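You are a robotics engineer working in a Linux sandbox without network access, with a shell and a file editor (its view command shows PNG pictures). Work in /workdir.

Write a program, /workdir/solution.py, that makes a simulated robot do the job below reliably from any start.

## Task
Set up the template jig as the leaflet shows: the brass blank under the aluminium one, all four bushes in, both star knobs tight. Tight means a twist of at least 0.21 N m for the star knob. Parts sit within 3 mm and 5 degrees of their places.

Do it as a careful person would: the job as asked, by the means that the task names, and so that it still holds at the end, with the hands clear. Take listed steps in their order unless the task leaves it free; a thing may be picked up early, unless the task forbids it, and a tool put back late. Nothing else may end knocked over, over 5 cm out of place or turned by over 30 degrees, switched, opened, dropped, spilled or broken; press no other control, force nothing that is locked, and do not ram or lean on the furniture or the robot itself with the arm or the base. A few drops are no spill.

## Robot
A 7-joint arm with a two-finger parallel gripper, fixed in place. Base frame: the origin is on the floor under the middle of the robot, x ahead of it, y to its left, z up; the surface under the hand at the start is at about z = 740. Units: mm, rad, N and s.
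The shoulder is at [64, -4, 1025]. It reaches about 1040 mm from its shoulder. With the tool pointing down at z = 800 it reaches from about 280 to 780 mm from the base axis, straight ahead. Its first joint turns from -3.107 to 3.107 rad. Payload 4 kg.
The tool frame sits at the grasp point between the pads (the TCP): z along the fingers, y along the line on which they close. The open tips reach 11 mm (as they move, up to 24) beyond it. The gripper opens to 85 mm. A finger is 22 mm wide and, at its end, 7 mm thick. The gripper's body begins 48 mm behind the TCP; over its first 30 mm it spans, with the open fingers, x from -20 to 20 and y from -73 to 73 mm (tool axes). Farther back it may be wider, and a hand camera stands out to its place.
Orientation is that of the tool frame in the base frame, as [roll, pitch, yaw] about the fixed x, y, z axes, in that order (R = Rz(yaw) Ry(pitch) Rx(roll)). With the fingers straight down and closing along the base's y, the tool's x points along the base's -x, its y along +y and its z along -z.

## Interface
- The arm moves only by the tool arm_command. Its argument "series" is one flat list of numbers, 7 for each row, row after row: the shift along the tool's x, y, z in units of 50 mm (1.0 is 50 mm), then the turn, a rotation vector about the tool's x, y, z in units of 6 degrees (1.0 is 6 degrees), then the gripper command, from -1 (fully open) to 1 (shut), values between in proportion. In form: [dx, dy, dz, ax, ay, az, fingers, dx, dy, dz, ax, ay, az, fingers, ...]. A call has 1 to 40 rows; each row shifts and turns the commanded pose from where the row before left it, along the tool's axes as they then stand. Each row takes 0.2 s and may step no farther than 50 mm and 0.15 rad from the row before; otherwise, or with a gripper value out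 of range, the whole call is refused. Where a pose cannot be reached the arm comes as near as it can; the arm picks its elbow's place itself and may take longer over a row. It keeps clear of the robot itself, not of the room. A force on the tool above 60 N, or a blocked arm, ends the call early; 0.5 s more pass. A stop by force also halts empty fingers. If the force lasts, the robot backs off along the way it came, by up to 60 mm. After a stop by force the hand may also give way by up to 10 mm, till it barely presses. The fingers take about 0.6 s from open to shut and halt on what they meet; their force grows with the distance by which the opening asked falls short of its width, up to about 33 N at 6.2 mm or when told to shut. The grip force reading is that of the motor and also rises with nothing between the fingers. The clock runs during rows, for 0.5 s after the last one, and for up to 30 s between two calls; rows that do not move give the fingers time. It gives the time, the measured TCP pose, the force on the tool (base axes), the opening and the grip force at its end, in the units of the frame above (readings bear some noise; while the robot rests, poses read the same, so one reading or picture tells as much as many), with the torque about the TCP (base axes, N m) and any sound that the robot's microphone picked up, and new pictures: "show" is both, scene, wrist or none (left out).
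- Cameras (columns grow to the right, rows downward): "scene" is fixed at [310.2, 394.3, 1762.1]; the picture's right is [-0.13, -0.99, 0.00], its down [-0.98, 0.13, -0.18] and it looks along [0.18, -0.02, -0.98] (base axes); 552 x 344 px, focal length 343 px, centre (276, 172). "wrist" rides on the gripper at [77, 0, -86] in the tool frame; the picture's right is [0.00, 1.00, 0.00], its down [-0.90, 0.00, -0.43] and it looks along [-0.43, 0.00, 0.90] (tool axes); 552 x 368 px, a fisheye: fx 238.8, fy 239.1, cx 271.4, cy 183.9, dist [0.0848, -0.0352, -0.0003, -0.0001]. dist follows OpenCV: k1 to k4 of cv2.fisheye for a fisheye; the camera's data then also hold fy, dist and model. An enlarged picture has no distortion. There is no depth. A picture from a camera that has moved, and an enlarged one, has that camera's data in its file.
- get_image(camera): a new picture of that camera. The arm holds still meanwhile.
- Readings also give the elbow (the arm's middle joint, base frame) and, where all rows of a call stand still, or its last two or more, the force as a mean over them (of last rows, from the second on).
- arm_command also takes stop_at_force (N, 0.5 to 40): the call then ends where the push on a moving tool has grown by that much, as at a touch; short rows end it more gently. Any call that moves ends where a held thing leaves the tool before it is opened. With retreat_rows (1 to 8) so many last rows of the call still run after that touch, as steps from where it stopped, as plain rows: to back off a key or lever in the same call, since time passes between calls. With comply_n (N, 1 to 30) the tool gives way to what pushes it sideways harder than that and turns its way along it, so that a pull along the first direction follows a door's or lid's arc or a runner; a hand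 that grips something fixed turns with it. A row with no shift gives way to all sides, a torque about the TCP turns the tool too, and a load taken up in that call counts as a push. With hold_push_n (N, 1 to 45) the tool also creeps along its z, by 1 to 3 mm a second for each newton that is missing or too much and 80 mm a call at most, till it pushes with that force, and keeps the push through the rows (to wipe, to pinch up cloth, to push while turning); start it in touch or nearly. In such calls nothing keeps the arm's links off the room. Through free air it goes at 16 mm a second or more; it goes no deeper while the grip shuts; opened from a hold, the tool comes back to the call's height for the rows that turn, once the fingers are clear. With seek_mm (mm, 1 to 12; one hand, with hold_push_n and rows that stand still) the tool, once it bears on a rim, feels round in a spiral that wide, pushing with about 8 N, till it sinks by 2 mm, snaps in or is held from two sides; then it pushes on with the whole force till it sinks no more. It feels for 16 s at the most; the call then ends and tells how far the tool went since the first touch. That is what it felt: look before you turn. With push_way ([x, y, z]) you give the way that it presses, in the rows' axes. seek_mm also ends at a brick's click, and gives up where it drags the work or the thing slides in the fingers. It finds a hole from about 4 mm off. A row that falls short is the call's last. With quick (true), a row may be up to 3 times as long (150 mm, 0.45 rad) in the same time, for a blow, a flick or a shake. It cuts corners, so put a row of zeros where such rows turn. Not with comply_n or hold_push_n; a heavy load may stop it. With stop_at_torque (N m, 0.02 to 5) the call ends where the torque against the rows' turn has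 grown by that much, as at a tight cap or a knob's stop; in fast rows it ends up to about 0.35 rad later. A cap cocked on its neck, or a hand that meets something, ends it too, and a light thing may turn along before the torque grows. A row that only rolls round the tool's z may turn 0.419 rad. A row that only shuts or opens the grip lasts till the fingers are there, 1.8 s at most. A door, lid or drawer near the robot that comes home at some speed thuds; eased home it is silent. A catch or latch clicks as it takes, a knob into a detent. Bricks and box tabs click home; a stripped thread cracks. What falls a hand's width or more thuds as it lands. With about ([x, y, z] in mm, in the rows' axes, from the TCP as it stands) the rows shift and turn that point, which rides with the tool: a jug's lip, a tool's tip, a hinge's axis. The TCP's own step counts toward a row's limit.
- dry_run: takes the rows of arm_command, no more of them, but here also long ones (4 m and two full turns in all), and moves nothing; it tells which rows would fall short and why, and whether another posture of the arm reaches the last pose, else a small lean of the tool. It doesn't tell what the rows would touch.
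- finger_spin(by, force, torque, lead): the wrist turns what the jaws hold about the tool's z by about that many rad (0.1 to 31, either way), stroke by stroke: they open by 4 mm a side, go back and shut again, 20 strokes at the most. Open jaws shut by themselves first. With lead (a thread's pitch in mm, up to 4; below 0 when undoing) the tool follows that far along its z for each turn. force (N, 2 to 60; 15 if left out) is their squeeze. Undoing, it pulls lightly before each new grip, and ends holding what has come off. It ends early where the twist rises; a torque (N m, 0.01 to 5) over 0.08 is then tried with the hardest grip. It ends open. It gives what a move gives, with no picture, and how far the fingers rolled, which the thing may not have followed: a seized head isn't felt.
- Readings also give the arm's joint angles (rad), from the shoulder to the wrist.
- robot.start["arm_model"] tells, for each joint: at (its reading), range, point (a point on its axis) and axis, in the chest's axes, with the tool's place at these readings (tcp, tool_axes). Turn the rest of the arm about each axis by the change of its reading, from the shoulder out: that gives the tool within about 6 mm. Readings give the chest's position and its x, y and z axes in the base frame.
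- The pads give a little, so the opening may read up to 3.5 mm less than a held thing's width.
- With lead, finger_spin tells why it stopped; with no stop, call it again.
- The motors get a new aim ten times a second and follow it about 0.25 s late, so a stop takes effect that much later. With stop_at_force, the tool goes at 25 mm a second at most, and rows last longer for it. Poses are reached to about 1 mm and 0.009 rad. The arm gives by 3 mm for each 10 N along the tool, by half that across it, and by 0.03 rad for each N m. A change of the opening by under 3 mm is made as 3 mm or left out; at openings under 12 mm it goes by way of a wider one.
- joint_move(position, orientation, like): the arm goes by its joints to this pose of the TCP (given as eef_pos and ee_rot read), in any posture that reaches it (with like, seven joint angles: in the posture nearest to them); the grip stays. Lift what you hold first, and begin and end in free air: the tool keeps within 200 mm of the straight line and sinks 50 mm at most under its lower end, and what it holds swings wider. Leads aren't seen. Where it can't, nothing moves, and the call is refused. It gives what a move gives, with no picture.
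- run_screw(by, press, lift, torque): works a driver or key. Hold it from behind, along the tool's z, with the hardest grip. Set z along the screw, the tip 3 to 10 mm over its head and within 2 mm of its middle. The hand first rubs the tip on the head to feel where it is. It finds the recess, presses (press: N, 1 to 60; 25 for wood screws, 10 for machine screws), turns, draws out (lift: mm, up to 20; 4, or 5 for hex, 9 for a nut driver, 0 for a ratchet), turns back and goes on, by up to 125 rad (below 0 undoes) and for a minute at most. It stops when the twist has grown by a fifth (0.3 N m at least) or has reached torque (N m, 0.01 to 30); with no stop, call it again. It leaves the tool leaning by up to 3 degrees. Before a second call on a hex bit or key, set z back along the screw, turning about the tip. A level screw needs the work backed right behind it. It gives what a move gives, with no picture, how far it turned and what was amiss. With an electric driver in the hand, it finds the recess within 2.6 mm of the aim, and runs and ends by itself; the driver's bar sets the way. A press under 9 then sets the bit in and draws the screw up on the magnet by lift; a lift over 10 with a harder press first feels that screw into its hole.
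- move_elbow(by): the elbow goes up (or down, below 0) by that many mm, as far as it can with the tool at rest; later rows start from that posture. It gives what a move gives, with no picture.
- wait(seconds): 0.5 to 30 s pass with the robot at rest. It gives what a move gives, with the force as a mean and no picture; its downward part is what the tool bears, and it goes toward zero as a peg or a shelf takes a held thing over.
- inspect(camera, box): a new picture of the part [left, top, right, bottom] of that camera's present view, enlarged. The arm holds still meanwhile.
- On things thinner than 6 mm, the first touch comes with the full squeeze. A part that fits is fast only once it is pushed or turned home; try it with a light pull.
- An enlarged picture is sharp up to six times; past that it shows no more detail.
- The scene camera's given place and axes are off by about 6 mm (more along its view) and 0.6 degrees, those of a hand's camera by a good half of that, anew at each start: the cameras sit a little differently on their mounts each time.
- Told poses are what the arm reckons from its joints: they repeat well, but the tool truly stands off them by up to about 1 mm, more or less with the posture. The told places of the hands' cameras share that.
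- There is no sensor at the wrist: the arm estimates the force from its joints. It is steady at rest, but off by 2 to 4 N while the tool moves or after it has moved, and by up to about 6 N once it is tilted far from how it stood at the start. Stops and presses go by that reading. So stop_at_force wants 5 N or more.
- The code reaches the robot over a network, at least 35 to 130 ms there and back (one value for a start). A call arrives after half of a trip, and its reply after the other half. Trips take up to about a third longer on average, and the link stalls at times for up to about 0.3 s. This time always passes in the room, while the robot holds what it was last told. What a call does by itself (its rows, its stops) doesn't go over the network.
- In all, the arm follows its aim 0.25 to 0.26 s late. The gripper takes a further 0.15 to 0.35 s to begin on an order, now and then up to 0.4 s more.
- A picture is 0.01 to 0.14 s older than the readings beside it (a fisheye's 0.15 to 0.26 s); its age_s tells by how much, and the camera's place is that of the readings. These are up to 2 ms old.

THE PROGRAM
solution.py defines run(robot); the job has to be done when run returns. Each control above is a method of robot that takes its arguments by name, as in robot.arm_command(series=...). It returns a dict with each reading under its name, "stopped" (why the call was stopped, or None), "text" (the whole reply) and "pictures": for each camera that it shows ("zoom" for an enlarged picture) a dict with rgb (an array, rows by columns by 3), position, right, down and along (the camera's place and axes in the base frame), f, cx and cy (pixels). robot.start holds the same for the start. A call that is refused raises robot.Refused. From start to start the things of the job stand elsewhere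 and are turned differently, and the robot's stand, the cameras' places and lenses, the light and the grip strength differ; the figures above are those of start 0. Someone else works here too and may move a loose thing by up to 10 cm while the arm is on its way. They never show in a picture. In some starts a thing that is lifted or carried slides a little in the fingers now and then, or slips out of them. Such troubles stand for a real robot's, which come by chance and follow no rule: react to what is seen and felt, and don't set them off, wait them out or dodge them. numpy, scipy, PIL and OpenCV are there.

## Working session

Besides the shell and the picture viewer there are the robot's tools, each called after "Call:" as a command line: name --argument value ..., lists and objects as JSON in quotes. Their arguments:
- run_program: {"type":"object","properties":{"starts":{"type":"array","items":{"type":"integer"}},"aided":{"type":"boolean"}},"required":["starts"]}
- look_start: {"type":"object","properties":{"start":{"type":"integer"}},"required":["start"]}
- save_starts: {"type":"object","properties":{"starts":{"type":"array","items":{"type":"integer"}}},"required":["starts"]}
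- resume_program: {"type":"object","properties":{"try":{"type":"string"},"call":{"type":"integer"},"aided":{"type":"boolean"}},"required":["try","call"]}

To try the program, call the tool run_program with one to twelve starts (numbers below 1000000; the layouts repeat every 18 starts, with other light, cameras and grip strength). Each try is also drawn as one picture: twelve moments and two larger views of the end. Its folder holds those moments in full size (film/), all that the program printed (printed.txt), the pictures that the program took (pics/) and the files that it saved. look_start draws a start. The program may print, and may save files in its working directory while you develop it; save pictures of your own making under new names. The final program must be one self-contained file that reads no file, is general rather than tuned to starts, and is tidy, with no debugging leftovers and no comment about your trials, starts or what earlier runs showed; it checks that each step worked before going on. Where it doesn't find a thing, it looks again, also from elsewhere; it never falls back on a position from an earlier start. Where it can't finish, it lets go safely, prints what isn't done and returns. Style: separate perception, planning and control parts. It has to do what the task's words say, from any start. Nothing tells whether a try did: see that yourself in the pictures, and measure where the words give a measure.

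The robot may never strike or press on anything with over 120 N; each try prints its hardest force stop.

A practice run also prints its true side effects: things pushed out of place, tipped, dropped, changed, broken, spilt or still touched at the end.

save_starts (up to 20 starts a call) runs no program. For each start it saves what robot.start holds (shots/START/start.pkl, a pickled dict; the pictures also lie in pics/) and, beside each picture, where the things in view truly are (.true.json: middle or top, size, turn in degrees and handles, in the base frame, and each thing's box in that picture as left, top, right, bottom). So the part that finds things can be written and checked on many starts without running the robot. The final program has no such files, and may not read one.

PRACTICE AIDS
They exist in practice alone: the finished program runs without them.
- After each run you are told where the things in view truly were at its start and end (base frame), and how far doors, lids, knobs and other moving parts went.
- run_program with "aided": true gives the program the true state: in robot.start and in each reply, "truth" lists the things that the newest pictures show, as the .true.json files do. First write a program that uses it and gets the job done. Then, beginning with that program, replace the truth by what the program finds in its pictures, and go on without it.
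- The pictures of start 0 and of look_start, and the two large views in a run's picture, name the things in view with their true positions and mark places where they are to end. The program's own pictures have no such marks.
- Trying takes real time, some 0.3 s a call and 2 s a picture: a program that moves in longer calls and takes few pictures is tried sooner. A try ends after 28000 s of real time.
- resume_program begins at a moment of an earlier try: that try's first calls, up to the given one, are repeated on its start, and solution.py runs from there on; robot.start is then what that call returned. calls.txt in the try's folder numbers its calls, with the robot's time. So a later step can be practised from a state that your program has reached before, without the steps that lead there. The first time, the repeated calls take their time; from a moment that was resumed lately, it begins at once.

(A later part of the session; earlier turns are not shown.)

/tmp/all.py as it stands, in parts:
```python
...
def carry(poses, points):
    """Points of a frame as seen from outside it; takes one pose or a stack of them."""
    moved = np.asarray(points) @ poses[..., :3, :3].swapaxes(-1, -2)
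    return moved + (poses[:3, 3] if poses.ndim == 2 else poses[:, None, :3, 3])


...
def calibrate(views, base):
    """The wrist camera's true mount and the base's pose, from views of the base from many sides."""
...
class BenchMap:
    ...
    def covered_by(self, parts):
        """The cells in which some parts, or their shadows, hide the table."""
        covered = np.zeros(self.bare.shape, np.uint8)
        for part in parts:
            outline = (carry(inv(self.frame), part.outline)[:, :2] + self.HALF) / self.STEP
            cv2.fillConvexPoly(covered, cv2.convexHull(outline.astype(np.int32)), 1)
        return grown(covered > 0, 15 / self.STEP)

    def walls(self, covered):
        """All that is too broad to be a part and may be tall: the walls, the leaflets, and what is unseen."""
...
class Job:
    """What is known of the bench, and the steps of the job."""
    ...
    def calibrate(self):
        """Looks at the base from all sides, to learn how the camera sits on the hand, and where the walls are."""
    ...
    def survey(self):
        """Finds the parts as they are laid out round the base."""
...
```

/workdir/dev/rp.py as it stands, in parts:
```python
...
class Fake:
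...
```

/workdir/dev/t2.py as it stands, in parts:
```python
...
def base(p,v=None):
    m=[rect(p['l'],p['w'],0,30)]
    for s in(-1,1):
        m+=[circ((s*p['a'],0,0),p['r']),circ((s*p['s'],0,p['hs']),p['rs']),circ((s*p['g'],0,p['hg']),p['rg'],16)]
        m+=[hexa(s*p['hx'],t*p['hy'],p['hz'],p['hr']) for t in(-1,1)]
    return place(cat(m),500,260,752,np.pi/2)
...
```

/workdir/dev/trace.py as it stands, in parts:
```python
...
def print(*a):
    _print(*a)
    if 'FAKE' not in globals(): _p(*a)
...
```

```bash
cd /workdir; cat dev/rp.py dev/st0.py dev/inject.py dev/build.sh dev/ed.py; ls dev/state | head -100
```

```text
"""offline replay helpers"""
import sys,pickle,time,json,glob
SRC=''.join(open(f).read() for f in sorted(glob.glob('/workdir/src/[1-4]_*.py')))
open('/tmp/all.py','w').write(SRC); exec(compile(SRC,'/tmp/all.py','exec'))
np.set_printoptions(precision=2,suppress=True,linewidth=200)
class End(BaseException): pass
class Fake:
    class Refused(Exception): pass
    def __init__(s,d):
        s.log=pickle.load(open(f'/workdir/runs/{d}/log.pkl','rb')); s.start=s.log[0][2]; s.i=0
    def __getattr__(s,name):
        def call(**kw):
            s.i+=1
            if s.i>=len(s.log): raise End('log ended')
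            n,k,out=s.log[s.i]
            if n!=name: raise End(f'diverged at {s.i}: {name} vs {n}')
            if 'refused' in out: raise s.Refused(out['refused'])
            return out
        return call
NAMES={'locating pin':PIN,'brown backing board':BOARD,'brass blank':BRASS_BLANK,'long aluminium blank':ALUMINIUM_BLANK,'red drill template':TEMPLATE,'large drill bush':LARGE_BUSH,'small drill bush':SMALL_BUSH,'blue heel spacer':SPACER,'strap clamp':CLAMP,'star knob':KNOB}
def truth(n):
    T={}
    for f in glob.glob(f'/workdir/shots/{n%18}/pics/*.true.json'):
        for t in json.load(open(f))['things']:
            if t['name'] in NAMES: T[(t['name'],*t['centre'])]=Thing(NAMES[t['name']],pose((*t['centre'][:2],t['foot_top_z'][0]),(0,0,np.radians(t['yaw']))))
    return list(T.values())
def overlay(view,things,sc=1,others=()):
    im=cv2.resize(view.rgb[...,::-1],None,fx=sc,fy=sc)
    for t in things:
        tr=Trace(view,t,others)
        for u in tr.pixels(inv(view.camera)@t.pose): cv2.circle(im,tuple(np.clip(((u+.5)*sc-.5)*16,-1e6,1e6).astype(int)),10,(0,255,0),-1,cv2.LINE_AA,4)
    return im
def tile(ims,n,out='/workdir/dev/a.png',size=None):
    if size: ims=[cv2.resize(i,(size,size*i.shape[0]//i.shape[1]),interpolation=cv2.INTER_AREA) for i in ims]
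    H=max(i.shape[0] for i in ims);W=max(i.shape[1] for i in ims)
    ims=[np.pad(i,((0,H-i.shape[0]),(0,W-i.shape[1]),(0,0))) for i in ims]
    while len(ims)%n: ims.append(np.zeros_like(ims[0]))
    cv2.imwrite(out,np.vstack([np.hstack(ims[i*n:i*n+n]) for i in range(len(ims)//n)]))
VIEWS=[]
_v=Arm.view
def _view(s,p): VIEWS.append(_v(s,p)); return VIEWS[-1]
Arm.view=_view
def mapimg(job):
    g=job.ground; T=job.terrain(); im=np.zeros(g.walls.shape+(3,),np.uint8)
    im[g.table]=(150,100,60); im[g.walls]=(60,60,160); im[T.heights>0]=(255,255,255); return im[::-1].copy()
def crop(v,t,things,sz=400,m=1.4,others=()):
    c=v.project(t.middle[None])[0]; h=v.scale(t.middle)*max(t.shape.radius,t.shape.height/2)*m; sc=sz/2/h
    im=cv2.warpAffine(v.rgb[...,::-1],np.array([[sc,0,sz/2-c[0]*sc],[0,sc,sz/2-c[1]*sc]]),(sz,sz),flags=cv2.INTER_CUBIC)
    im=(255*(im/255.)**0.6).astype(np.uint8)
    for t,col in things:
        for u in Trace(v,t,others).pixels(inv(v.camera)@t.pose): cv2.circle(im,tuple(np.clip(((u-c)*sc+sz/2)*16,-1e6,1e6).astype(int)),14,col,-1,cv2.LINE_AA,4)
    return im
SHAPES={s.name:s for s in (PIN,HOLDER,LARGE_BUSH,SMALL_BUSH,SPACER,CLAMP,KNOB,BOARD,BRASS_BLANK,ALUMINIUM_BLANK,TEMPLATE,BASE)}
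SHAPES.update({s.name:s for s in (BATTENS,THUMB_NUT)})
def state(run):
    S=pickle.load(open(f'/workdir/dev/state/{run}.pkl','rb')); F=Fake(run.split('.')[0]); job=Job(F); un=lambda t:Thing(SHAPES[t[0]],t[1],t[2])
    job.base=un(S['base']); job.loose=[un(t) for t in S['loose']]; job.fixtures=[un(t) for t in S['fixtures']]; job.seated={SEATS[i]:un(t) for i,t in S['seated'].items()}
    job.bench=BenchMap(job.base.pose); job.bench.bare=S['bare']; cov=S['ground']['table'][::2,::2]|job.bench.covered_by([job.base,*job.fixtures]); job.bench.covered_by=lambda p:cov; job.ground=Ground(job.bench,[]); job.oldwalls=S['ground']['walls']; job.arm.mount=S['mount']; job.log=F.log
    return job
def view_at(job,i):
    k=i
    while 'eef_pos' not in job.log[k][2]: k-=1
    job.arm.reading=job.log[k][2]
    return job.arm.view(list(job.log[i][2]['pictures'].values())[0])
# state just after the survey.  usage: run
import sys
exec(open('/workdir/dev/rp.py').read())
FAKE=Fake(sys.argv[1]); job=Job(FAKE); job.calibrate(); job.survey()
pk=lambda t:(t.shape.name,t.pose,t.score)
S=dict(base=pk(job.base),loose=[pk(t) for t in job.loose],fixtures=[pk(t) for t in job.fixtures],seated={},bare=job.bench.bare,ground=dict(job.ground.__dict__),mount=job.arm.mount,i=FAKE.i)
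pickle.dump(S,open(f'/workdir/dev/state/{sys.argv[1]}.0.pkl','wb')); print(sys.argv[1],len(job.loose),len(job.fixtures))
# fault injection for practice only: lets the held part go somewhere on its way
_RNG=None; _DONE=set(); _travel=Job.travel; _fill=Job.fill
def _fill2(s,seat): s._seat=seat; return _fill(s,seat)
Job.fill=_fill2
def _travel2(s,goal):
    global _RNG
    if _RNG is None: _RNG=np.random.default_rng(int(s.arm.lens['rgb'].sum())+SEED)
    if s.held and s._seat not in _DONE:
        _DONE.add(s._seat)
        if _RNG.random()<CHANCE.get(s.held.shape.name,0.5):
            arm=s.arm; pts=np.vstack([hand_points(round(arm.opening),0),carry(s.held.pose,s.held.shape.shell)])
            path=route(s.terrain(),arm.aim,goal,pts); k=int(np.clip(_RNG.uniform(-0.1,1.15),0,1)*len(path))
            arm.follow(path[:max(k-2,0)]); s.check_hold(); arm.aim_fingers(s.transfer.grasp.width+12); arm.follow(path[max(k-2,0):k+1],still=2)
            arm.follow([raised(arm.aim,10)]); arm.grip(0); _p('DROP',s.held.shape.name,k,len(path),arm.pose[:3,3]); s.check_hold()
    _travel(s,goal)
Job.travel=_travel2
SEED=5; CHANCE={}
#!/bin/bash
cd /workdir; cat src/[1-4]_*.py > src/all.py
if [ "$1" = final ]; then cp src/all.py solution.py; else cat src/all.py dev/wrap.py $1 > solution.py; fi
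python3 -c "import ast;ast.parse(open('/workdir/solution.py').read())"; wc -l solution.py
def edit(f,*pairs):
    p='/workdir/src/'+{1:'1_models.py',2:'2_perception.py',3:'3_planning.py',4:'4_control.py'}[f]; s=open(p).read()
    for a,b in zip(pairs[::2],pairs[1::2]):
        assert s.count(a)==1,(s.count(a),a)
        s=s.replace(a,b)
    open(p,'w').write(s)
def swap(f,start,end,new):
    p='/workdir/src/'+{1:'1_models.py',2:'2_perception.py',3:'3_planning.py',4:'4_control.py'}[f]; s=open(p).read()
    assert s.count(start)==1,(s.count(start),start)
    i=s.index(start); j=s.index(end,i+1) if end else len(s)
    open(p,'w').write(s[:i]+new+s[j:])
022_start10.pkl
022_start3.pkl
022_start7.pkl
022_start8.pkl
022_start9.pkl
023_start12.pkl
023_start13.pkl
023_start15.pkl
023_start16.pkl
023_start17.pkl
023_start7.pkl
023_start8.pkl
023_start9.pkl
024_start12.pkl
024_start13.pkl
024_start15.pkl
024_start8.pkl
035_start100.pkl
035_start101.pkl
035_start103.pkl
035_start104.pkl
035_start109.0.pkl
038_start112.0.pkl
038_start113.0.pkl
038_start114.0.pkl
038_start115.0.pkl
038_start115.pkl
038_start116.0.pkl
038_start118.0.pkl
038_start118.pkl
038_start119.0.pkl
038_start120.0.pkl
038_start121.0.pkl
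038_start128.0.pkl
038_start128.pkl
038_start129.0.pkl
043_start117.0.pkl
043_start122.0.pkl
043_start123.0.pkl
043_start124.0.pkl
043_start124.pkl
043_start125.0.pkl
043_start126.0.pkl
045_start130.pkl
045_start136.pkl
050_start138.pkl
050_start143.pkl
053_start147.pkl
053_start152.pkl
```

```bash
cd /workdir; cat src/3_planning.py | head -170; ls runs | tail -40
```

```text
# ======================================================================================== planning

SHOULDER = np.array([60.0, 0.0, 1025.0])
UPPER_ARM, FOREARM, WRIST_TO_TCP = 420.8, 314.4, 309.5
FINGER_PLAY = (6.0, 3.0)  # the gaps that may be left between each pad and a part, the roomier first
GRASP_DEPTHS = (-5.5, -4, -2.5, -1, 0.6, 2, 3.5, 5, 6.5, 8.5, 11)  # how far the tips pass the middle of a grip
SIGHT = np.array([-np.sin(0.14), 0, np.cos(0.14)])  # in the tool frame: the middle of the camera's free field


def downward(heading, pitch=0.0):
    """Fingers down, with the camera's side toward the heading; a pitch swings the fingers that way."""
    return yawed(heading) @ rolled(np.pi) @ pitched(pitch)


def bearing(points):
    return np.arctan2(points[..., 1] - SHOULDER[1], points[..., 0] - SHOULDER[0])


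def drawn_in(outward, radius, height):
    """Fingers down, so far out from the shoulder and so high over it."""
    return pose(SHOULDER) @ yawed(outward) @ pose((radius, 0, height)) @ downward(0)


def lean_of(tools):
    return np.arccos(np.clip(-tools[..., 2, 2], -1, 1))


def wrist_of(tools):
    return tools[..., :3, 3] - WRIST_TO_TCP * tools[..., :3, 2]


def swivel_of(tools):
    """How far the camera's side is turned from pointing away from the robot, leaving aside any lean."""
    heading = np.arctan2(tools[..., 1, 0] + tools[..., 0, 1], tools[..., 0, 0] - tools[..., 1, 1])
    return wrap(heading - bearing(wrist_of(tools)))


def strain(tools):
    """How awkward each tool pose is for the arm with its elbow up; infinite where it is out of reach."""
    along, wrist, swivel = tools[:, :3, 2], wrist_of(tools), swivel_of(tools)
    span, outward = norm(wrist - SHOULDER, axis=1), bearing(wrist)
    bent = np.arccos(np.clip((span ** 2 + FOREARM ** 2 - UPPER_ARM ** 2) / (2 * span * FOREARM), -1, 1))
    slope = np.arcsin((wrist[:, 2] - SHOULDER[2]) / span) - bent
    forearm = np.stack([np.cos(slope) * np.cos(outward), np.cos(slope) * np.sin(outward), np.sin(slope)], 1)
    hinge = np.cross(forearm, along)
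    bend = np.arctan2(norm(hinge, axis=1), (forearm * along).sum(1))
    hinge /= np.maximum(norm(hinge, axis=1, keepdims=True), 1e-9)
    twist = np.arccos(np.clip(hinge[:, 1] * np.cos(outward) - hinge[:, 0] * np.sin(outward), -1, 1))
    roll = np.arctan2((hinge * tools[:, :3, 0]).sum(1), -(hinge * tools[:, :3, 1]).sum(1))
    roll = np.maximum(np.abs(swivel + wrap(roll - swivel)), np.abs(swivel))
    radius = norm((wrist - SHOULDER)[:, :2], axis=1)
    cost = (lean_of(tools) / 0.6) ** 2 + 0.05 * roll + 4 * np.maximum(roll - 2.2, 0)
    for value, easy, limit in ((span, 690, 722), (span, 330, 285), (radius, 240, 170), (bend, 1.6, 1.9),
                               (bend, 0.55, 0.3), (twist, 0.9, 1.7), (roll, 1.7, 3.0), (lean_of(tools), 1.0, 1.25)):
        used = np.maximum((value - easy) / (limit - easy), 0)
        cost = cost + np.where(used > 1, np.inf, 2 * used ** 2)
    return cost


@lru_cache(maxsize=None)
def hand_points(opening, play):
    """Points all over the hand in the tool frame, closest together at the fingers."""
    fingers = finger_prisms(opening, play)
    tip = finger_tip(opening)
    points = np.vstack([prism.shell(5) for prism in fingers[:4]] + [prism.shell(14) for prism in fingers[4:]]
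                       + [PALM.shell(20)] + [prism.shell(30) for prism in WRIST])
    return points[(points[:, 2] > tip - 13) | (np.abs(points[:, 0]) > 8.9) | (points[:, 2] < tip - 37)]


def cells_of(points):
    """The rows and columns of a map with 1 mm cells at points of the base's frame."""
    cells = np.clip(np.rint(points[..., :2]).astype(int) + BenchMap.HALF, 0, 2 * BenchMap.HALF)
    return cells[..., 1], cells[..., 0]


class Terrain:
    """How high things stand over the bench, as a map with 1 mm cells."""
    MARGINS = (1, 3, 6)

    def __init__(self, ground, things):
        self.ground, self.inward = ground, inv(ground.frame)
        heights = np.zeros(ground.walls.shape, np.float32)
        blocks = [(carry(self.inward @ thing.pose, np.vstack([prism.rim(z)[0] for z in (prism.low, prism.high)])))
                  for thing in things for prism in thing.shape.prisms]
        for block in sorted(blocks, key=lambda block: block[:, 2].max()):
            outline = cv2.convexHull(np.rint((block[:, :2] + BenchMap.HALF) * 16).astype(np.int32))
            cv2.fillConvexPoly(heights, outline, float(block[:, 2].max()), shift=4)
        self.heights = heights
        self.layers = [np.maximum(cv2.dilate(heights, disc(margin)), ground.backdrop) for margin in self.MARGINS]
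        self.layers[1:] = [np.maximum(layer, ground.clutter) for layer in self.layers[1:]]

    def depths(self, poses, points):
        """For each margin, pose and point of it: how deeply the point lies under the top of what stands there."""
        local = carry(self.inward @ poses, points)
        cells = cells_of(local)
        return np.array([layer[cells] - local[..., 2] for layer in self.layers])

    def remoteness(self, point):
        """How hard the walls and the arm's reach make it to get at a point from all sides."""
        return (max(110 - self.ground.from_walls[cells_of(carry(self.inward, point))], 0)
                + max(abs(norm((point - SHOULDER)[:2]) - 500) - 150, 0))

    def rises(self, poses, points):
        """For each margin and pose: how far the points would have to rise to be clear."""
        return self.depths(poses, points).max(-1)

    def bears(self, part):
        """Whether a part can rest where it was seen: neither in the air nor sunk into the table."""
        return (self.rises(part.pose[None], part.shape.surface)[1, 0] > -4
                and carry(self.inward, part.outline)[:, 2].min() > -4)

    def settled(self, part):
        """The pose nearest to a part's in which it would rest on level ground."""
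        axis = part.pose[:3, 2]
        tilt = np.arccos(np.clip(axis[2], -1, 1))
        rests = np.radians([0, *part.shape.tilts, *[180] * part.shape.flips])
        hinge = np.cross(UP, axis) / max(np.sin(tilt), 1e-9)
        level = nudged(part.pose, np.r_[0, 0, 0, hinge * (rests[np.abs(rests - tilt).argmin()] - tilt)],
                       pose(part.middle))
        heights = carry(level, part.shape.rims[0])[:, 2]
        sunk = self.depths(level[None], part.shape.rims[0][heights < heights.min() + 1])[0, 0]
        return Thing(part.shape, raised(level, sunk[sunk < 6].max(initial=-6)))

    def perch(self, eye, point):
        """Where a part would lie that shows in line with a point near the table: there, or on top of something."""
        ray = point + np.outer(np.arange(-3, 48, 3), (eye - point) / (eye - point)[2])
        depths = self.depths(np.eye(4)[None], ray)[:, 0]
        borne = ((-17 < depths) & (depths < -5)).any(0)
        return ray[borne].mean(0) if borne.any() else point

    def eased(self, part):
        """A part's pose, shifted a little if that takes it out of something that it seems to reach into."""
        shifts = sorted((shift for shift in product(range(-4, 5), repeat=2) if norm(shift) <= 4), key=norm)
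        poses = np.array([pose((*shift, 0)) @ part.pose for shift in shifts])
        return poses[np.argmax(self.rises(poses, part.shape.surface)[0] < 4)]

    def costs(self, tools, points, leeway=0.0):
        """The cost of each tool pose, and by how much of the leeway it must stop short to stay clear."""
        costs, short = strain(tools), np.zeros(len(tools))
        reachable = np.flatnonzero(np.isfinite(costs))
        if len(reachable):
            tight, *roomy = np.maximum(self.rises(tools[reachable], points) + 0.8, 0)
            crowding = sum(weight * np.minimum(rise - tight, 4) for weight, rise in zip((0.8, 0.3), roomy))
            lifted = strain(raised(tools[reachable], 60))
            costs[reachable] += np.where((tight > leeway) | np.isinf(lifted), np.inf, 0.15 * tight + crowding)
            short[reachable] = tight
        return costs, short

    def free_spots(self, near, count=3):
        """Roomy, well reached points on the bare table, some way apart."""
        taken = (self.heights > 0) | (self.ground.clutter > 0) | self.ground.walls | ~self.ground.table
        room = cv2.distanceTransform((~taken).astype(np.uint8), cv2.DIST_L2, 5)[::8, ::8]
        cells = np.argwhere(room > 30)
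        spots = carry(self.ground.frame, np.c_[cells[:, ::-1] * 8 - BenchMap.HALF, np.zeros(len(cells))])
        costs = (0.3 * norm(spots - near, axis=1) + 0.6 * np.abs(norm((spots - SHOULDER)[:, :2], axis=1) - 520)
                 - 3 * np.minimum(room[tuple(cells.T)], 70))
        chosen = []
        while len(chosen) < count and np.isfinite(costs).any():
            chosen.append(spots[costs.argmin()])
            costs[norm(spots - chosen[-1], axis=1) < 70] = np.inf
        return chosen


class Ground:
    """A BenchMap in 1 mm cells, with whatever low things the surveyed parts do not account for."""
    WALL = 1e4
    STEEPNESS = 2.6  # a leaflet leans back from its near edge, and rises by less than this for each mm

040_start115
041_start118
042_start128
043_start117
043_start122
043_start123
043_start124
043_start125
043_start126
044_start124
045_start127
045_start130
045_start131
045_start132
045_start133
045_start134
045_start136
045_start137
046_start136
047_start136
048_start130
049_start130
050_start135
050_start138
050_start139
050_start140
050_start141
050_start142
050_start143
050_start144
051_start143
052_start138
053_start145
053_start146
053_start147
053_start148
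053_start149
053_start150
053_start151
053_start152
```

```bash
cd /workdir; cat > /tmp/ph.py <<'E'
import sys
exec(open('/workdir/dev/rp.py').read())
for run in sys.argv[1:]:
    FAKE=Fake(run); job=Job(FAKE); job.calibrate(); job.survey()
    g=job.ground
    w0=job.bench.walls(job.bench.covered_by([job.base]))
    d=cv2.distanceTransform(g.walls.astype(np.uint8),cv2.DIST_L2,5)
    d0=cv2.distanceTransform(w0.astype(np.uint8),cv2.DIST_L2,5)*2
    print(run,g.walls.shape,w0.shape)
    for t in job.loose+job.fixtures:
        b=carry(inv(job.base.pose),t.middle)
        c=np.rint((b[:2]+640)/2).astype(int)
        print('  ',t.shape.name,b,round(t.score,2),'wall depth',d0[c[1],c[0]])
E
export OMP_NUM_THREADS=1; python3 /tmp/ph.py 053_start147 > /tmp/o1 & python3 /tmp/ph.py 053_start152 > /tmp/o2; wait; cat /tmp/o1 /tmp/o2
```

```text
053_start147 (1281, 1281) (641, 641)
   brass blank [253.01 -10.05  13.73] 0.84 wall depth 0.0
   aluminium blank [253.12 159.45  13.59] 0.85 wall depth 0.0
   drill template [253.32  73.34  16.15] 0.83 wall depth 0.0
   backing board [ 69.2  156.82  15.27] 0.79 wall depth 0.0
   small bush [ 36.49 -84.66   8.98] 0.79 wall depth 0.0
   strap clamp [-65.48 154.85   4.98] 0.79 wall depth 0.0
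   heel spacer [-331.38   46.76    9.97] 0.75 wall depth 0.0
   small bush [ 101.17 -132.58    8.99] 0.72 wall depth 0.0
   heel spacer [-220.49   74.51    9.94] 0.68 wall depth 0.0
   large bush [-146.3   106.99    9.  ] 0.68 wall depth 0.0
   large bush [-140.79  193.64    9.01] 0.67 wall depth 0.0
   strap clamp [ -73.75 -109.05    4.99] 0.67 wall depth 0.0
   star knob [-277.85 -176.6    14.31] 0.64 wall depth 0.0
   star knob [-21.05  54.99  14.23] 0.63 wall depth 0.0
   strap clamp [195.35 283.68   4.96] 0.55 wall depth 52.0
   locating pin [-263.31   37.61   26.68] 0.48 wall depth 0.0
   locating pin [-219.31   37.63   26.68] 0.48 wall depth 0.0
   thumb nut [388.65  70.58   6.24] 0.72 wall depth 0.0
   pin holder [-241.32   37.62   10.18] 0.48 wall depth 0.0
   battens [253.01 -10.05   6.23] 0.0 wall depth 0.0
   battens [253.12 159.45   6.09] 0.0 wall depth 0.0
   battens [253.32  73.34   6.15] 0.0 wall depth 0.0
   battens [ 69.19 156.82   6.27] 0.0 wall depth 0.0
053_start152 (1281, 1281) (641, 641)
   brass blank [255.14 -14.25  13.63] 0.84 wall depth 0.0
   aluminium blank [255.11 157.66  13.85] 0.87 wall depth 0.0
   drill template [255.22  71.4   16.26] 0.85 wall depth 0.0
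   small bush [ 10.01 -76.61   8.99] 0.82 wall depth 0.0
   backing board [ 70.27 157.31  15.18] 0.8 wall depth 0.0
   heel spacer [-103.61 -145.27    9.96] 0.74 wall depth 0.0
   strap clamp [-342.9   103.21    5.01] 0.73 wall depth 0.0
   small bush [-332.48   35.15    8.99] 0.7 wall depth 0.0
   heel spacer [-233.98  -90.63    9.94] 0.69 wall depth 0.0
   star knob [-293.02  203.19   14.27] 0.69 wall depth 0.0
   star knob [  -7.64 -165.8    14.42] 0.65 wall depth 0.0
   large bush [-254.81  -20.      9.  ] 0.64 wall depth 0.0
   large bush [ 82.66 -80.76   9.01] 0.63 wall depth 0.0
   strap clamp [-203.84  137.29    4.97] 0.56 wall depth 0.0
   strap clamp [291.75 313.25   5.03] 0.55 wall depth 54.0
   locating pin [-261.2    40.44   26.68] 0.49 wall depth 0.0
   locating pin [-217.2    40.49   26.68] 0.49 wall depth 0.0
   thumb nut [390.75  68.56   6.25] 0.76 wall depth 0.0
   pin holder [-239.2    40.46   10.18] 0.49 wall depth 0.0
   battens [255.14 -14.25   6.13] 0.0 wall depth 0.0
   battens [255.11 157.65   6.35] 0.0 wall depth 0.0
   battens [255.22  71.4    6.26] 0.0 wall depth 0.0
   battens [ 70.26 157.31   6.18] 0.0 wall depth 0.0
```

```bash
cd /workdir; cat src/1_models.py | sed -n 1,404p
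```

```text
"""Sets up the template jig as its leaflet shows.

  geometry    poses, and the solids that everything is built from
  models      the parts of the kit, their seats on the base, and the hand
  perception  finds parts by their edges in the pictures, and maps the bench
  planning    chooses grasps, viewpoints and routes that are in reach and clear
  control     moves the arm, and checks each step of the job

Units are mm, rad and N. A pose is a 4 x 4 matrix, in the robot's base frame unless told otherwise.
"""
from dataclasses import dataclass
from functools import cached_property, lru_cache
from itertools import product

import cv2
import numpy as np
from numpy.linalg import inv, norm
from scipy.optimize import least_squares
from scipy.spatial.distance import cdist
from scipy.spatial.transform import Rotation


class Setback(Exception):
    """A step did not work, but may if it is tried afresh."""


class FellShort(Setback):
    """The arm did not get to a pose."""


class Unfinished(Exception):
    """The job cannot go on."""


# ======================================================================================== geometry

UP = np.array([0.0, 0.0, 1.0])


def pose(at=(0, 0, 0), turn=(0, 0, 0)):
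    """The pose at a point, turned by a rotation vector."""
    matrix = np.eye(4)
    matrix[:3, :3] = cv2.Rodrigues(np.array(turn, float))[0]
    matrix[:3, 3] = at
    return matrix


def rolled(angle):
    return pose(turn=(angle, 0, 0))


def pitched(angle):
    return pose(turn=(0, angle, 0))


def yawed(angle):
    return pose(turn=(0, 0, angle))


def raised(poses, height):
    return pose((0, 0, height)) @ poses


def carry(poses, points):
    """Points of a frame as seen from outside it; takes one pose or a stack of them."""
    moved = np.asarray(points) @ poses[..., :3, :3].swapaxes(-1, -2)
    return moved + (poses[:3, 3] if poses.ndim == 2 else poses[:, None, :3, 3])


def turn_of(matrix):
    return Rotation.from_matrix(matrix[..., :3, :3]).as_rotvec()


def heading_of(poses):
    return np.arctan2(poses[..., 1, 0], poses[..., 0, 0])


def nudged(start, by, axes):
    """A pose shifted and turned by six numbers, along and about the axes of another frame."""
    return axes @ pose(by[:3], by[3:6]) @ inv(axes) @ start


def wrap(angle):
    return (angle + np.pi) % (2 * np.pi) - np.pi


class Prism:
    """An upright block with rounded corners, given by its half sizes."""
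    SKIN = 0.15  # a line of sight, or a finger, may graze it this deeply

    def __init__(self, half_x, half_y, low, high, corner=0.0, x=0.0, y=0.0):
        self.half = np.array([half_x, half_y, (high - low) / 2])
        self.centre = np.array([x, y, (low + high) / 2])
        self.low, self.high, self.corner = low, high, corner

    def distance(self, xy):
        """How far points, given from the centre, lie outside the outline."""
        over = np.abs(xy) - self.half[:2] + self.corner
        return norm(np.maximum(over, 0), axis=-1) + np.minimum(over.max(-1), 0) - self.corner

    def contour(self, angles):
        ways = np.stack([np.cos(angles), np.sin(angles)], 1)
        return np.sign(ways) * (self.half[:2] - self.corner) + self.corner * ways

    def rim(self, z, spacing=None):
        """Points and tangents spread evenly round the outline, at a height."""
        loop = self.contour((np.arange(241) + 0.5) * np.pi / 120)
        run = np.r_[0, np.cumsum(norm(np.diff(loop, axis=0), axis=1))]
        count = int(np.ceil(run[-1] / spacing if spacing else 5 * np.sqrt(run[-1])))

        def along(offset):
            at = ((np.arange(count) + 0.5) * run[-1] / count + offset) % run[-1]
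            return np.stack([np.interp(at, run, loop[:, 0]) + self.centre[0],
                             np.interp(at, run, loop[:, 1]) + self.centre[1], np.full(count, z)], 1)

        tangents = along(0.2) - along(-0.2)
        return along(0), tangents / norm(tangents, axis=1, keepdims=True)

    def flanks(self, eye):
        """Points on the two lines where a cylinder's side turns away from the eye."""
        away = eye[:2] - self.centre[:2]
        if self.corner < self.half[0] or norm(away) <= self.corner:
            return np.zeros((0, 3))
        angles = np.arctan2(away[1], away[0]) + np.array([-1, 1]) * np.arccos(self.corner / norm(away))
        heights = np.arange(self.low + 1.5, self.high - 1, 2.0)
        feet = self.contour(angles) + self.centre[:2]
        return np.array([[*foot, z] for foot in feet for z in heights]).reshape(-1, 3)

    def encloses(self, points):
        inside = points - self.centre
        return np.maximum(self.distance(inside[:, :2]), np.abs(inside[:, 2]) - self.half[2]) < -self.SKIN

    def hides(self, points, eye):
        """Whether the block lies between each point and the eye."""
        start, way = points - self.centre, eye - points + 1e-9
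        first, second = (self.SKIN - self.half - start) / way, (self.half - self.SKIN - start) / way
        enter = np.maximum(np.minimum(first, second).max(1), 0)
        leave = np.minimum(np.maximum(first, second).min(1), 1)
        hidden = enter < leave
        if hidden.any():
            steps = np.linspace(enter[hidden], leave[hidden], 9)[..., None]
            hidden[hidden] = self.distance(start[hidden, :2] + steps * way[hidden, :2]).min(0) < -self.SKIN
        return hidden

    def shell(self, spacing):
        """Points all over the block's sides and through the middle of its ends."""
        heights = np.linspace(self.low, self.high, int(np.ceil(2 * self.half[2] / spacing)) + 1)
        ends = [self.centre + [0, 0, side * self.half[2]] for side in (-1, 1)]
        corners = self.contour(np.pi * np.array([0.25, 0.75, 1.25, 1.75])) + self.centre[:2]
        return np.vstack([self.rim(z, spacing)[0] for z in heights] + ends
                         + [[*corner, z] for corner in corners for z in heights])


class Star(Prism):
    """An upright block with six lobes, from its radius along x and its radius along y."""

    def __init__(self, radius_x, radius_y, low, high, x=0.0, y=0.0):
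        outer = max(radius_x, radius_y)
        super().__init__(outer, outer, low, high, 0.0, x, y)
        self.mean, self.wave = (radius_x + radius_y) / 2, (radius_x - radius_y) / 2

    def radius(self, angles):
        return self.mean + self.wave * np.cos(6 * angles)

    def distance(self, xy):
        return norm(xy, axis=-1) - self.radius(np.arctan2(xy[..., 1], xy[..., 0]))

    def contour(self, angles):
        return self.radius(angles)[:, None] * np.stack([np.cos(angles), np.sin(angles)], 1)


def cylinder(radius, low, high, x=0.0, y=0.0):
    return Prism(radius, radius, low, high, radius, x, y)


# ========================================================================================== models

@dataclass(frozen=True, eq=False)
class Grip:
    """A pair of opposite faces to hold a part by."""
    width: float
    frame: np.ndarray  # midway between the faces, with y across them
    half_x: float      # half the size of the faces; nought where the pads meet a round side
    half_z: float
    cost: float


def by_sides(width, low, high, half_length=0.0, heading=0.0, cost=0.0):
    return Grip(width, pose((0, 0, (low + high) / 2), (0, 0, heading)), half_length, (high - low) / 2, cost)


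def by_ends(height, half_x, half_y):
    """The last resort for a part that lies toppled against something."""
    return Grip(height, pose((0, 0, height / 2), (-np.pi / 2, 0, 0)), half_x, half_y, 5)


@dataclass(eq=False)
class Shape:
    """A kind of thing. Its frame lies in the middle of its underside, with z up as it is fitted."""
    name: str
    prisms: list          # the bulkiest comes first
    holes: tuple = ()
    colour: str = None
    turns: int = 1        # how many turns about z look alike
    flips: bool = False   # whether it looks alike upside down
    stands: tuple = (0,)  # how high over the table it may be found upright, the usual first
    tilts: tuple = ()     # the degrees by which it can lie toppled
    grips: tuple = ()
    skews: tuple = (0,)   # the angles by which the jaws may come down askew, to turn it square as they close
    drop: float = 0.0     # how far it may slide into its seat by its own weight
    sure: float = 0.5     # the score from which it counts as seen

    @cached_property
    def height(self):
        return max(prism.high for prism in self.prisms)

    @property
    def thin(self):
        """Whether finger tips only catch it, as it lies on the ground, if they touch the ground too."""
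        return self.height < 7

    @cached_property
    def rims(self):
        rims = [block.rim(z) for block in (*self.prisms, *self.holes) for z in (block.low, block.high)]
        return np.vstack([points for points, _ in rims]), np.vstack([tangents for _, tangents in rims])

    @cached_property
    def radius(self):
        return norm(self.rims[0][:, :2], axis=1).max()

    @cached_property
    def span(self):
        """How far it reaches from its middle."""
        return norm(self.rims[0] - UP * self.height / 2, axis=1).max()

    @cached_property
    def shell(self):
        return np.vstack([prism.shell(8) for prism in self.prisms])

    @cached_property
    def surface(self):
        return np.vstack([self.rims[0], self.shell])

    @cached_property
    def symmetries(self):
        sides = [np.eye(4)] + [pose((0, 0, self.height), (np.pi, 0, 0))] * self.flips
        return np.array([side @ yawed(2 * np.pi * i / self.turns) for side in sides for i in range(self.turns)])

    def rest(self, tilt):
        """The pose in which it lies on the plane z = 0, tilted by some degrees, over the origin."""
        lying = rolled(np.radians(tilt)) @ pose((0, 0, -self.height / 2))
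        return raised(lying, -carry(lying, self.rims[0])[:, 2].min())

    def hides(self, points, eye):
        return np.any([prism.hides(points, eye) for prism in self.prisms], axis=0)

    def edges(self, eye):
        """Points and tangents of the edges that show from a point in the shape's frame."""
        flanks = np.vstack([prism.flanks(eye) for prism in self.prisms])
        points = np.vstack([self.rims[0], flanks])
        tangents = np.vstack([self.rims[1], np.tile(UP, (len(flanks), 1))])
        shown = ~self.hides(points, eye)
        return points[shown], tangents[shown]


@dataclass(eq=False)
class Thing:
    shape: Shape
    pose: np.ndarray
    score: float = 0.0  # the share of its edges that the pictures bear out

    @property
    def middle(self):
        return carry(self.pose, UP * self.shape.height / 2)

    @property
    def tilt(self):
        upness = np.clip(self.pose[2, 2], -1, 1)
        return np.arccos(abs(upness) if self.shape.flips else upness)

    @property
    def outline(self):
        return carry(self.pose, self.shape.rims[0])

    @property
    def seen(self):
        return self.score > self.shape.sure

    def nearest(self, goal):
        """Of the poses that look alike, the one that is turned least from a goal."""
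        alike = self.pose @ self.shape.symmetries
        return alike[norm(turn_of(inv(goal) @ alike), axis=1).argmin()]

    def hides(self, points, eye):
        inward = inv(self.pose)
        return self.shape.hides(carry(inward, points), carry(inward, eye))


ROUND = 24  # the turns in which a round part is offered to the planner
SIDES = (1, -1)
PIN_X, STUD_X, PEG_X, SOCKET_X = 53.0, 100.0, 126.0, 22.0
STUD_TOP, PEG_TOP, BATTEN_HEIGHT, PIN_FOOT = 62.7, 50.6, 12.0, 4.5


def plate(name, colour, thickness, bores=()):
    holes = [cylinder(radius, 0, thickness, side * x) for x, radius in ((PIN_X, 5.45), *bores) for side in SIDES]
    return Shape(name, [Prism(75, 28, 0, thickness, 4)], holes, colour, turns=2, flips=True,
                 stands=(BATTEN_HEIGHT, 0), grips=[by_sides(56, 0, thickness, 71)], drop=7, sure=0.65)


def bush(name, colour, head, shank, bore):
    prisms = [cylinder(head, 8, 17.4), cylinder(head - 0.6, 12, 18), cylinder(shank, 1, 8), cylinder(shank - 1, 0, 4)]
    return Shape(name, prisms, [cylinder(bore, 0, 18)], colour, turns=ROUND, tilts=(66, 90, 180),
                 grips=[by_sides(2 * head, 8, 18), by_ends(18, 3, 3)], drop=3)


BASE = Shape(
    'base',
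    [Prism(145, 45, 0, 16)]
    + [cylinder(radius, 16, top, side * x) for side in SIDES
       for x, radius, top in ((STUD_X, 4, STUD_TOP - 1), (STUD_X, 3, STUD_TOP),
                              (PEG_X, 3, PEG_TOP - 1.2), (PEG_X, 1.8, PEG_TOP))]
    + [Star(5.33, 6.0, 16, 16.8, x * 132.2, y * 33.1) for x, y in product(SIDES, SIDES)],
    [cylinder(5.25, PIN_FOOT, 16, side * PIN_X) for side in SIDES], turns=2, sure=0.4)
HOLDER = Shape('pin holder', [Prism(39, 15.5, 0, 20)], [cylinder(5.8, 4, 20, side * SOCKET_X) for side in SIDES],
               'wood', turns=2, sure=0.4)
BATTENS = Shape('battens', [Prism(5, 39, 0, BATTEN_HEIGHT, x=side * 37.5) for side in SIDES])  # under each plate
PIN = Shape('locating pin', [cylinder(5, 1.5, 43.5), cylinder(3.5, 0, 45)], turns=ROUND, flips=True,
            stands=(), tilts=(90,), grips=[by_sides(10, 21, 45), by_ends(45, 3, 3)], drop=3, sure=0.45)
BOARD = plate('backing board', 'wood', 6)
BRASS_BLANK = plate('brass blank', 'brass', 3)
ALUMINIUM_BLANK = plate('aluminium blank', 'grey', 3)
TEMPLATE = plate('drill template', 'red', 8, ((34, 6.85), (11, 5.0)))
PLATES = (BOARD, BRASS_BLANK, ALUMINIUM_BLANK, TEMPLATE)
LARGE_BUSH = bush('large bush', 'grey', 9.5, 6.5, 3.4)
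SMALL_BUSH = bush('small bush', None, 8.0, 4.7, 1.95)
THUMB_NUT = Shape('thumb nut', [cylinder(9, 2.6, 11.8), cylinder(8.5, 6, 12.5)], [cylinder(2.85, 0, 12.5)],
                  'brass', turns=ROUND)  # of another kit, and much like a bush
SPACER = Shape('heel spacer', [cylinder(11, 0, 20)], [cylinder(3.4, 0, 20)], 'blue', turns=ROUND, flips=True,
               tilts=(90,), grips=[by_sides(22, 0, 20), by_ends(20, 8, 8)], drop=6)
CLAMP = Shape('strap clamp', [Prism(37, 11, 0, 10, 3)], [cylinder(4.73, 0, 10), cylinder(3.7, 0, 10, 26)], 'grey',
              flips=True, tilts=(90,), skews=(0, 0.2, -0.2), drop=4,
              grips=[by_sides(22, 0, 10, 30), by_sides(22, 0, 10, 30, np.pi), by_ends(10, 30, 11),
                     by_sides(74, 0, 10, 7, np.pi / 2, 2), by_sides(74, 0, 10, 7, -np.pi / 2, 2)])
KNOB = Shape('star knob', [Star(16.3, 12.2, 18, 28.7), cylinder(8, 0, 18)], [cylinder(4.1, 0, 9)], 'grey',
             turns=6, tilts=(69, 90, 180), drop=3,
             grips=[by_sides(29.4, 17, 29, 8), by_sides(32.6, 17, 29, 0, np.pi / 2, 3), by_ends(28.7, 6, 6),
                    by_sides(16, 0, 12, cost=7), by_sides(16, 0, 12, 0, np.pi / 2, 7)])


@dataclass(frozen=True)
class Seat:
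    """Where a part belongs, in the base's frame."""
    shape: Shape
    x: float
    z: float
    yaw: float = 0.0

    @property
    def pose(self):
        return pose((self.x, 0, self.z), (0, 0, self.yaw))


KNOB_TRAVEL = 7.7  # from where a knob rests on the end of the thread down to the clamp
SEATS = (  # in the leaflet's order
    *(Seat(PIN, side * PIN_X, PIN_FOOT) for side in SIDES),
    Seat(BOARD, 0, 16),
    Seat(BRASS_BLANK, 0, 22),
    Seat(ALUMINIUM_BLANK, 0, 25),
    Seat(TEMPLATE, 0, 28),
    *(Seat(SMALL_BUSH, side * 11, 28) for side in SIDES),
    *(Seat(LARGE_BUSH, side * 34, 28) for side in SIDES),
    *(Seat(SPACER, side * PEG_X, 16) for side in SIDES),
    *(Seat(CLAMP, side * STUD_X, 36, np.arccos(side)) for side in SIDES),
    *(Seat(KNOB, side * STUD_X, 46 + KNOB_TRAVEL) for side in SIDES),
)

FULL_OPENING = 85.0
PAD_HALF = 11.0


def finger_tip(opening):
    """How far the fingers reach beyond the TCP: they swing on links, and so advance as they shut."""
    return np.sqrt(57.15 ** 2 - (opening / 2 - 5.1) ** 2) - 32.2


def finger_prisms(opening, play=0.0):
    """Pads, finger backs and knuckles in the tool frame, swept over some more opening on each side."""
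    tip = finger_tip(opening)
    return [Prism(half_x, (thick + play) / 2, tip - back, tip - front, y=side * (opening + thick + play) / 2)
            for half_x, thick, front, back in ((PAD_HALF, 7, 0, 37), (9, 14, 7, 37), (20, 28, 37, 65))
            for side in SIDES]


PALM = Prism(20, 73, -100, -42)
WRIST = [cylinder(52, -360, -92),                 # the wrist itself
         Prism(26, 23, -130, -78, x=81),          # the camera
         Prism(32, 56, -170, -129, 20, x=60),     # the vision module
         Prism(16, 24, -135, -78, x=-43)]         # the cable box


def hand_at(tool, opening):
    """What the wrist camera sees of the hand."""
    return Thing(Shape('hand', finger_prisms(opening) + [PALM]), tool)
```

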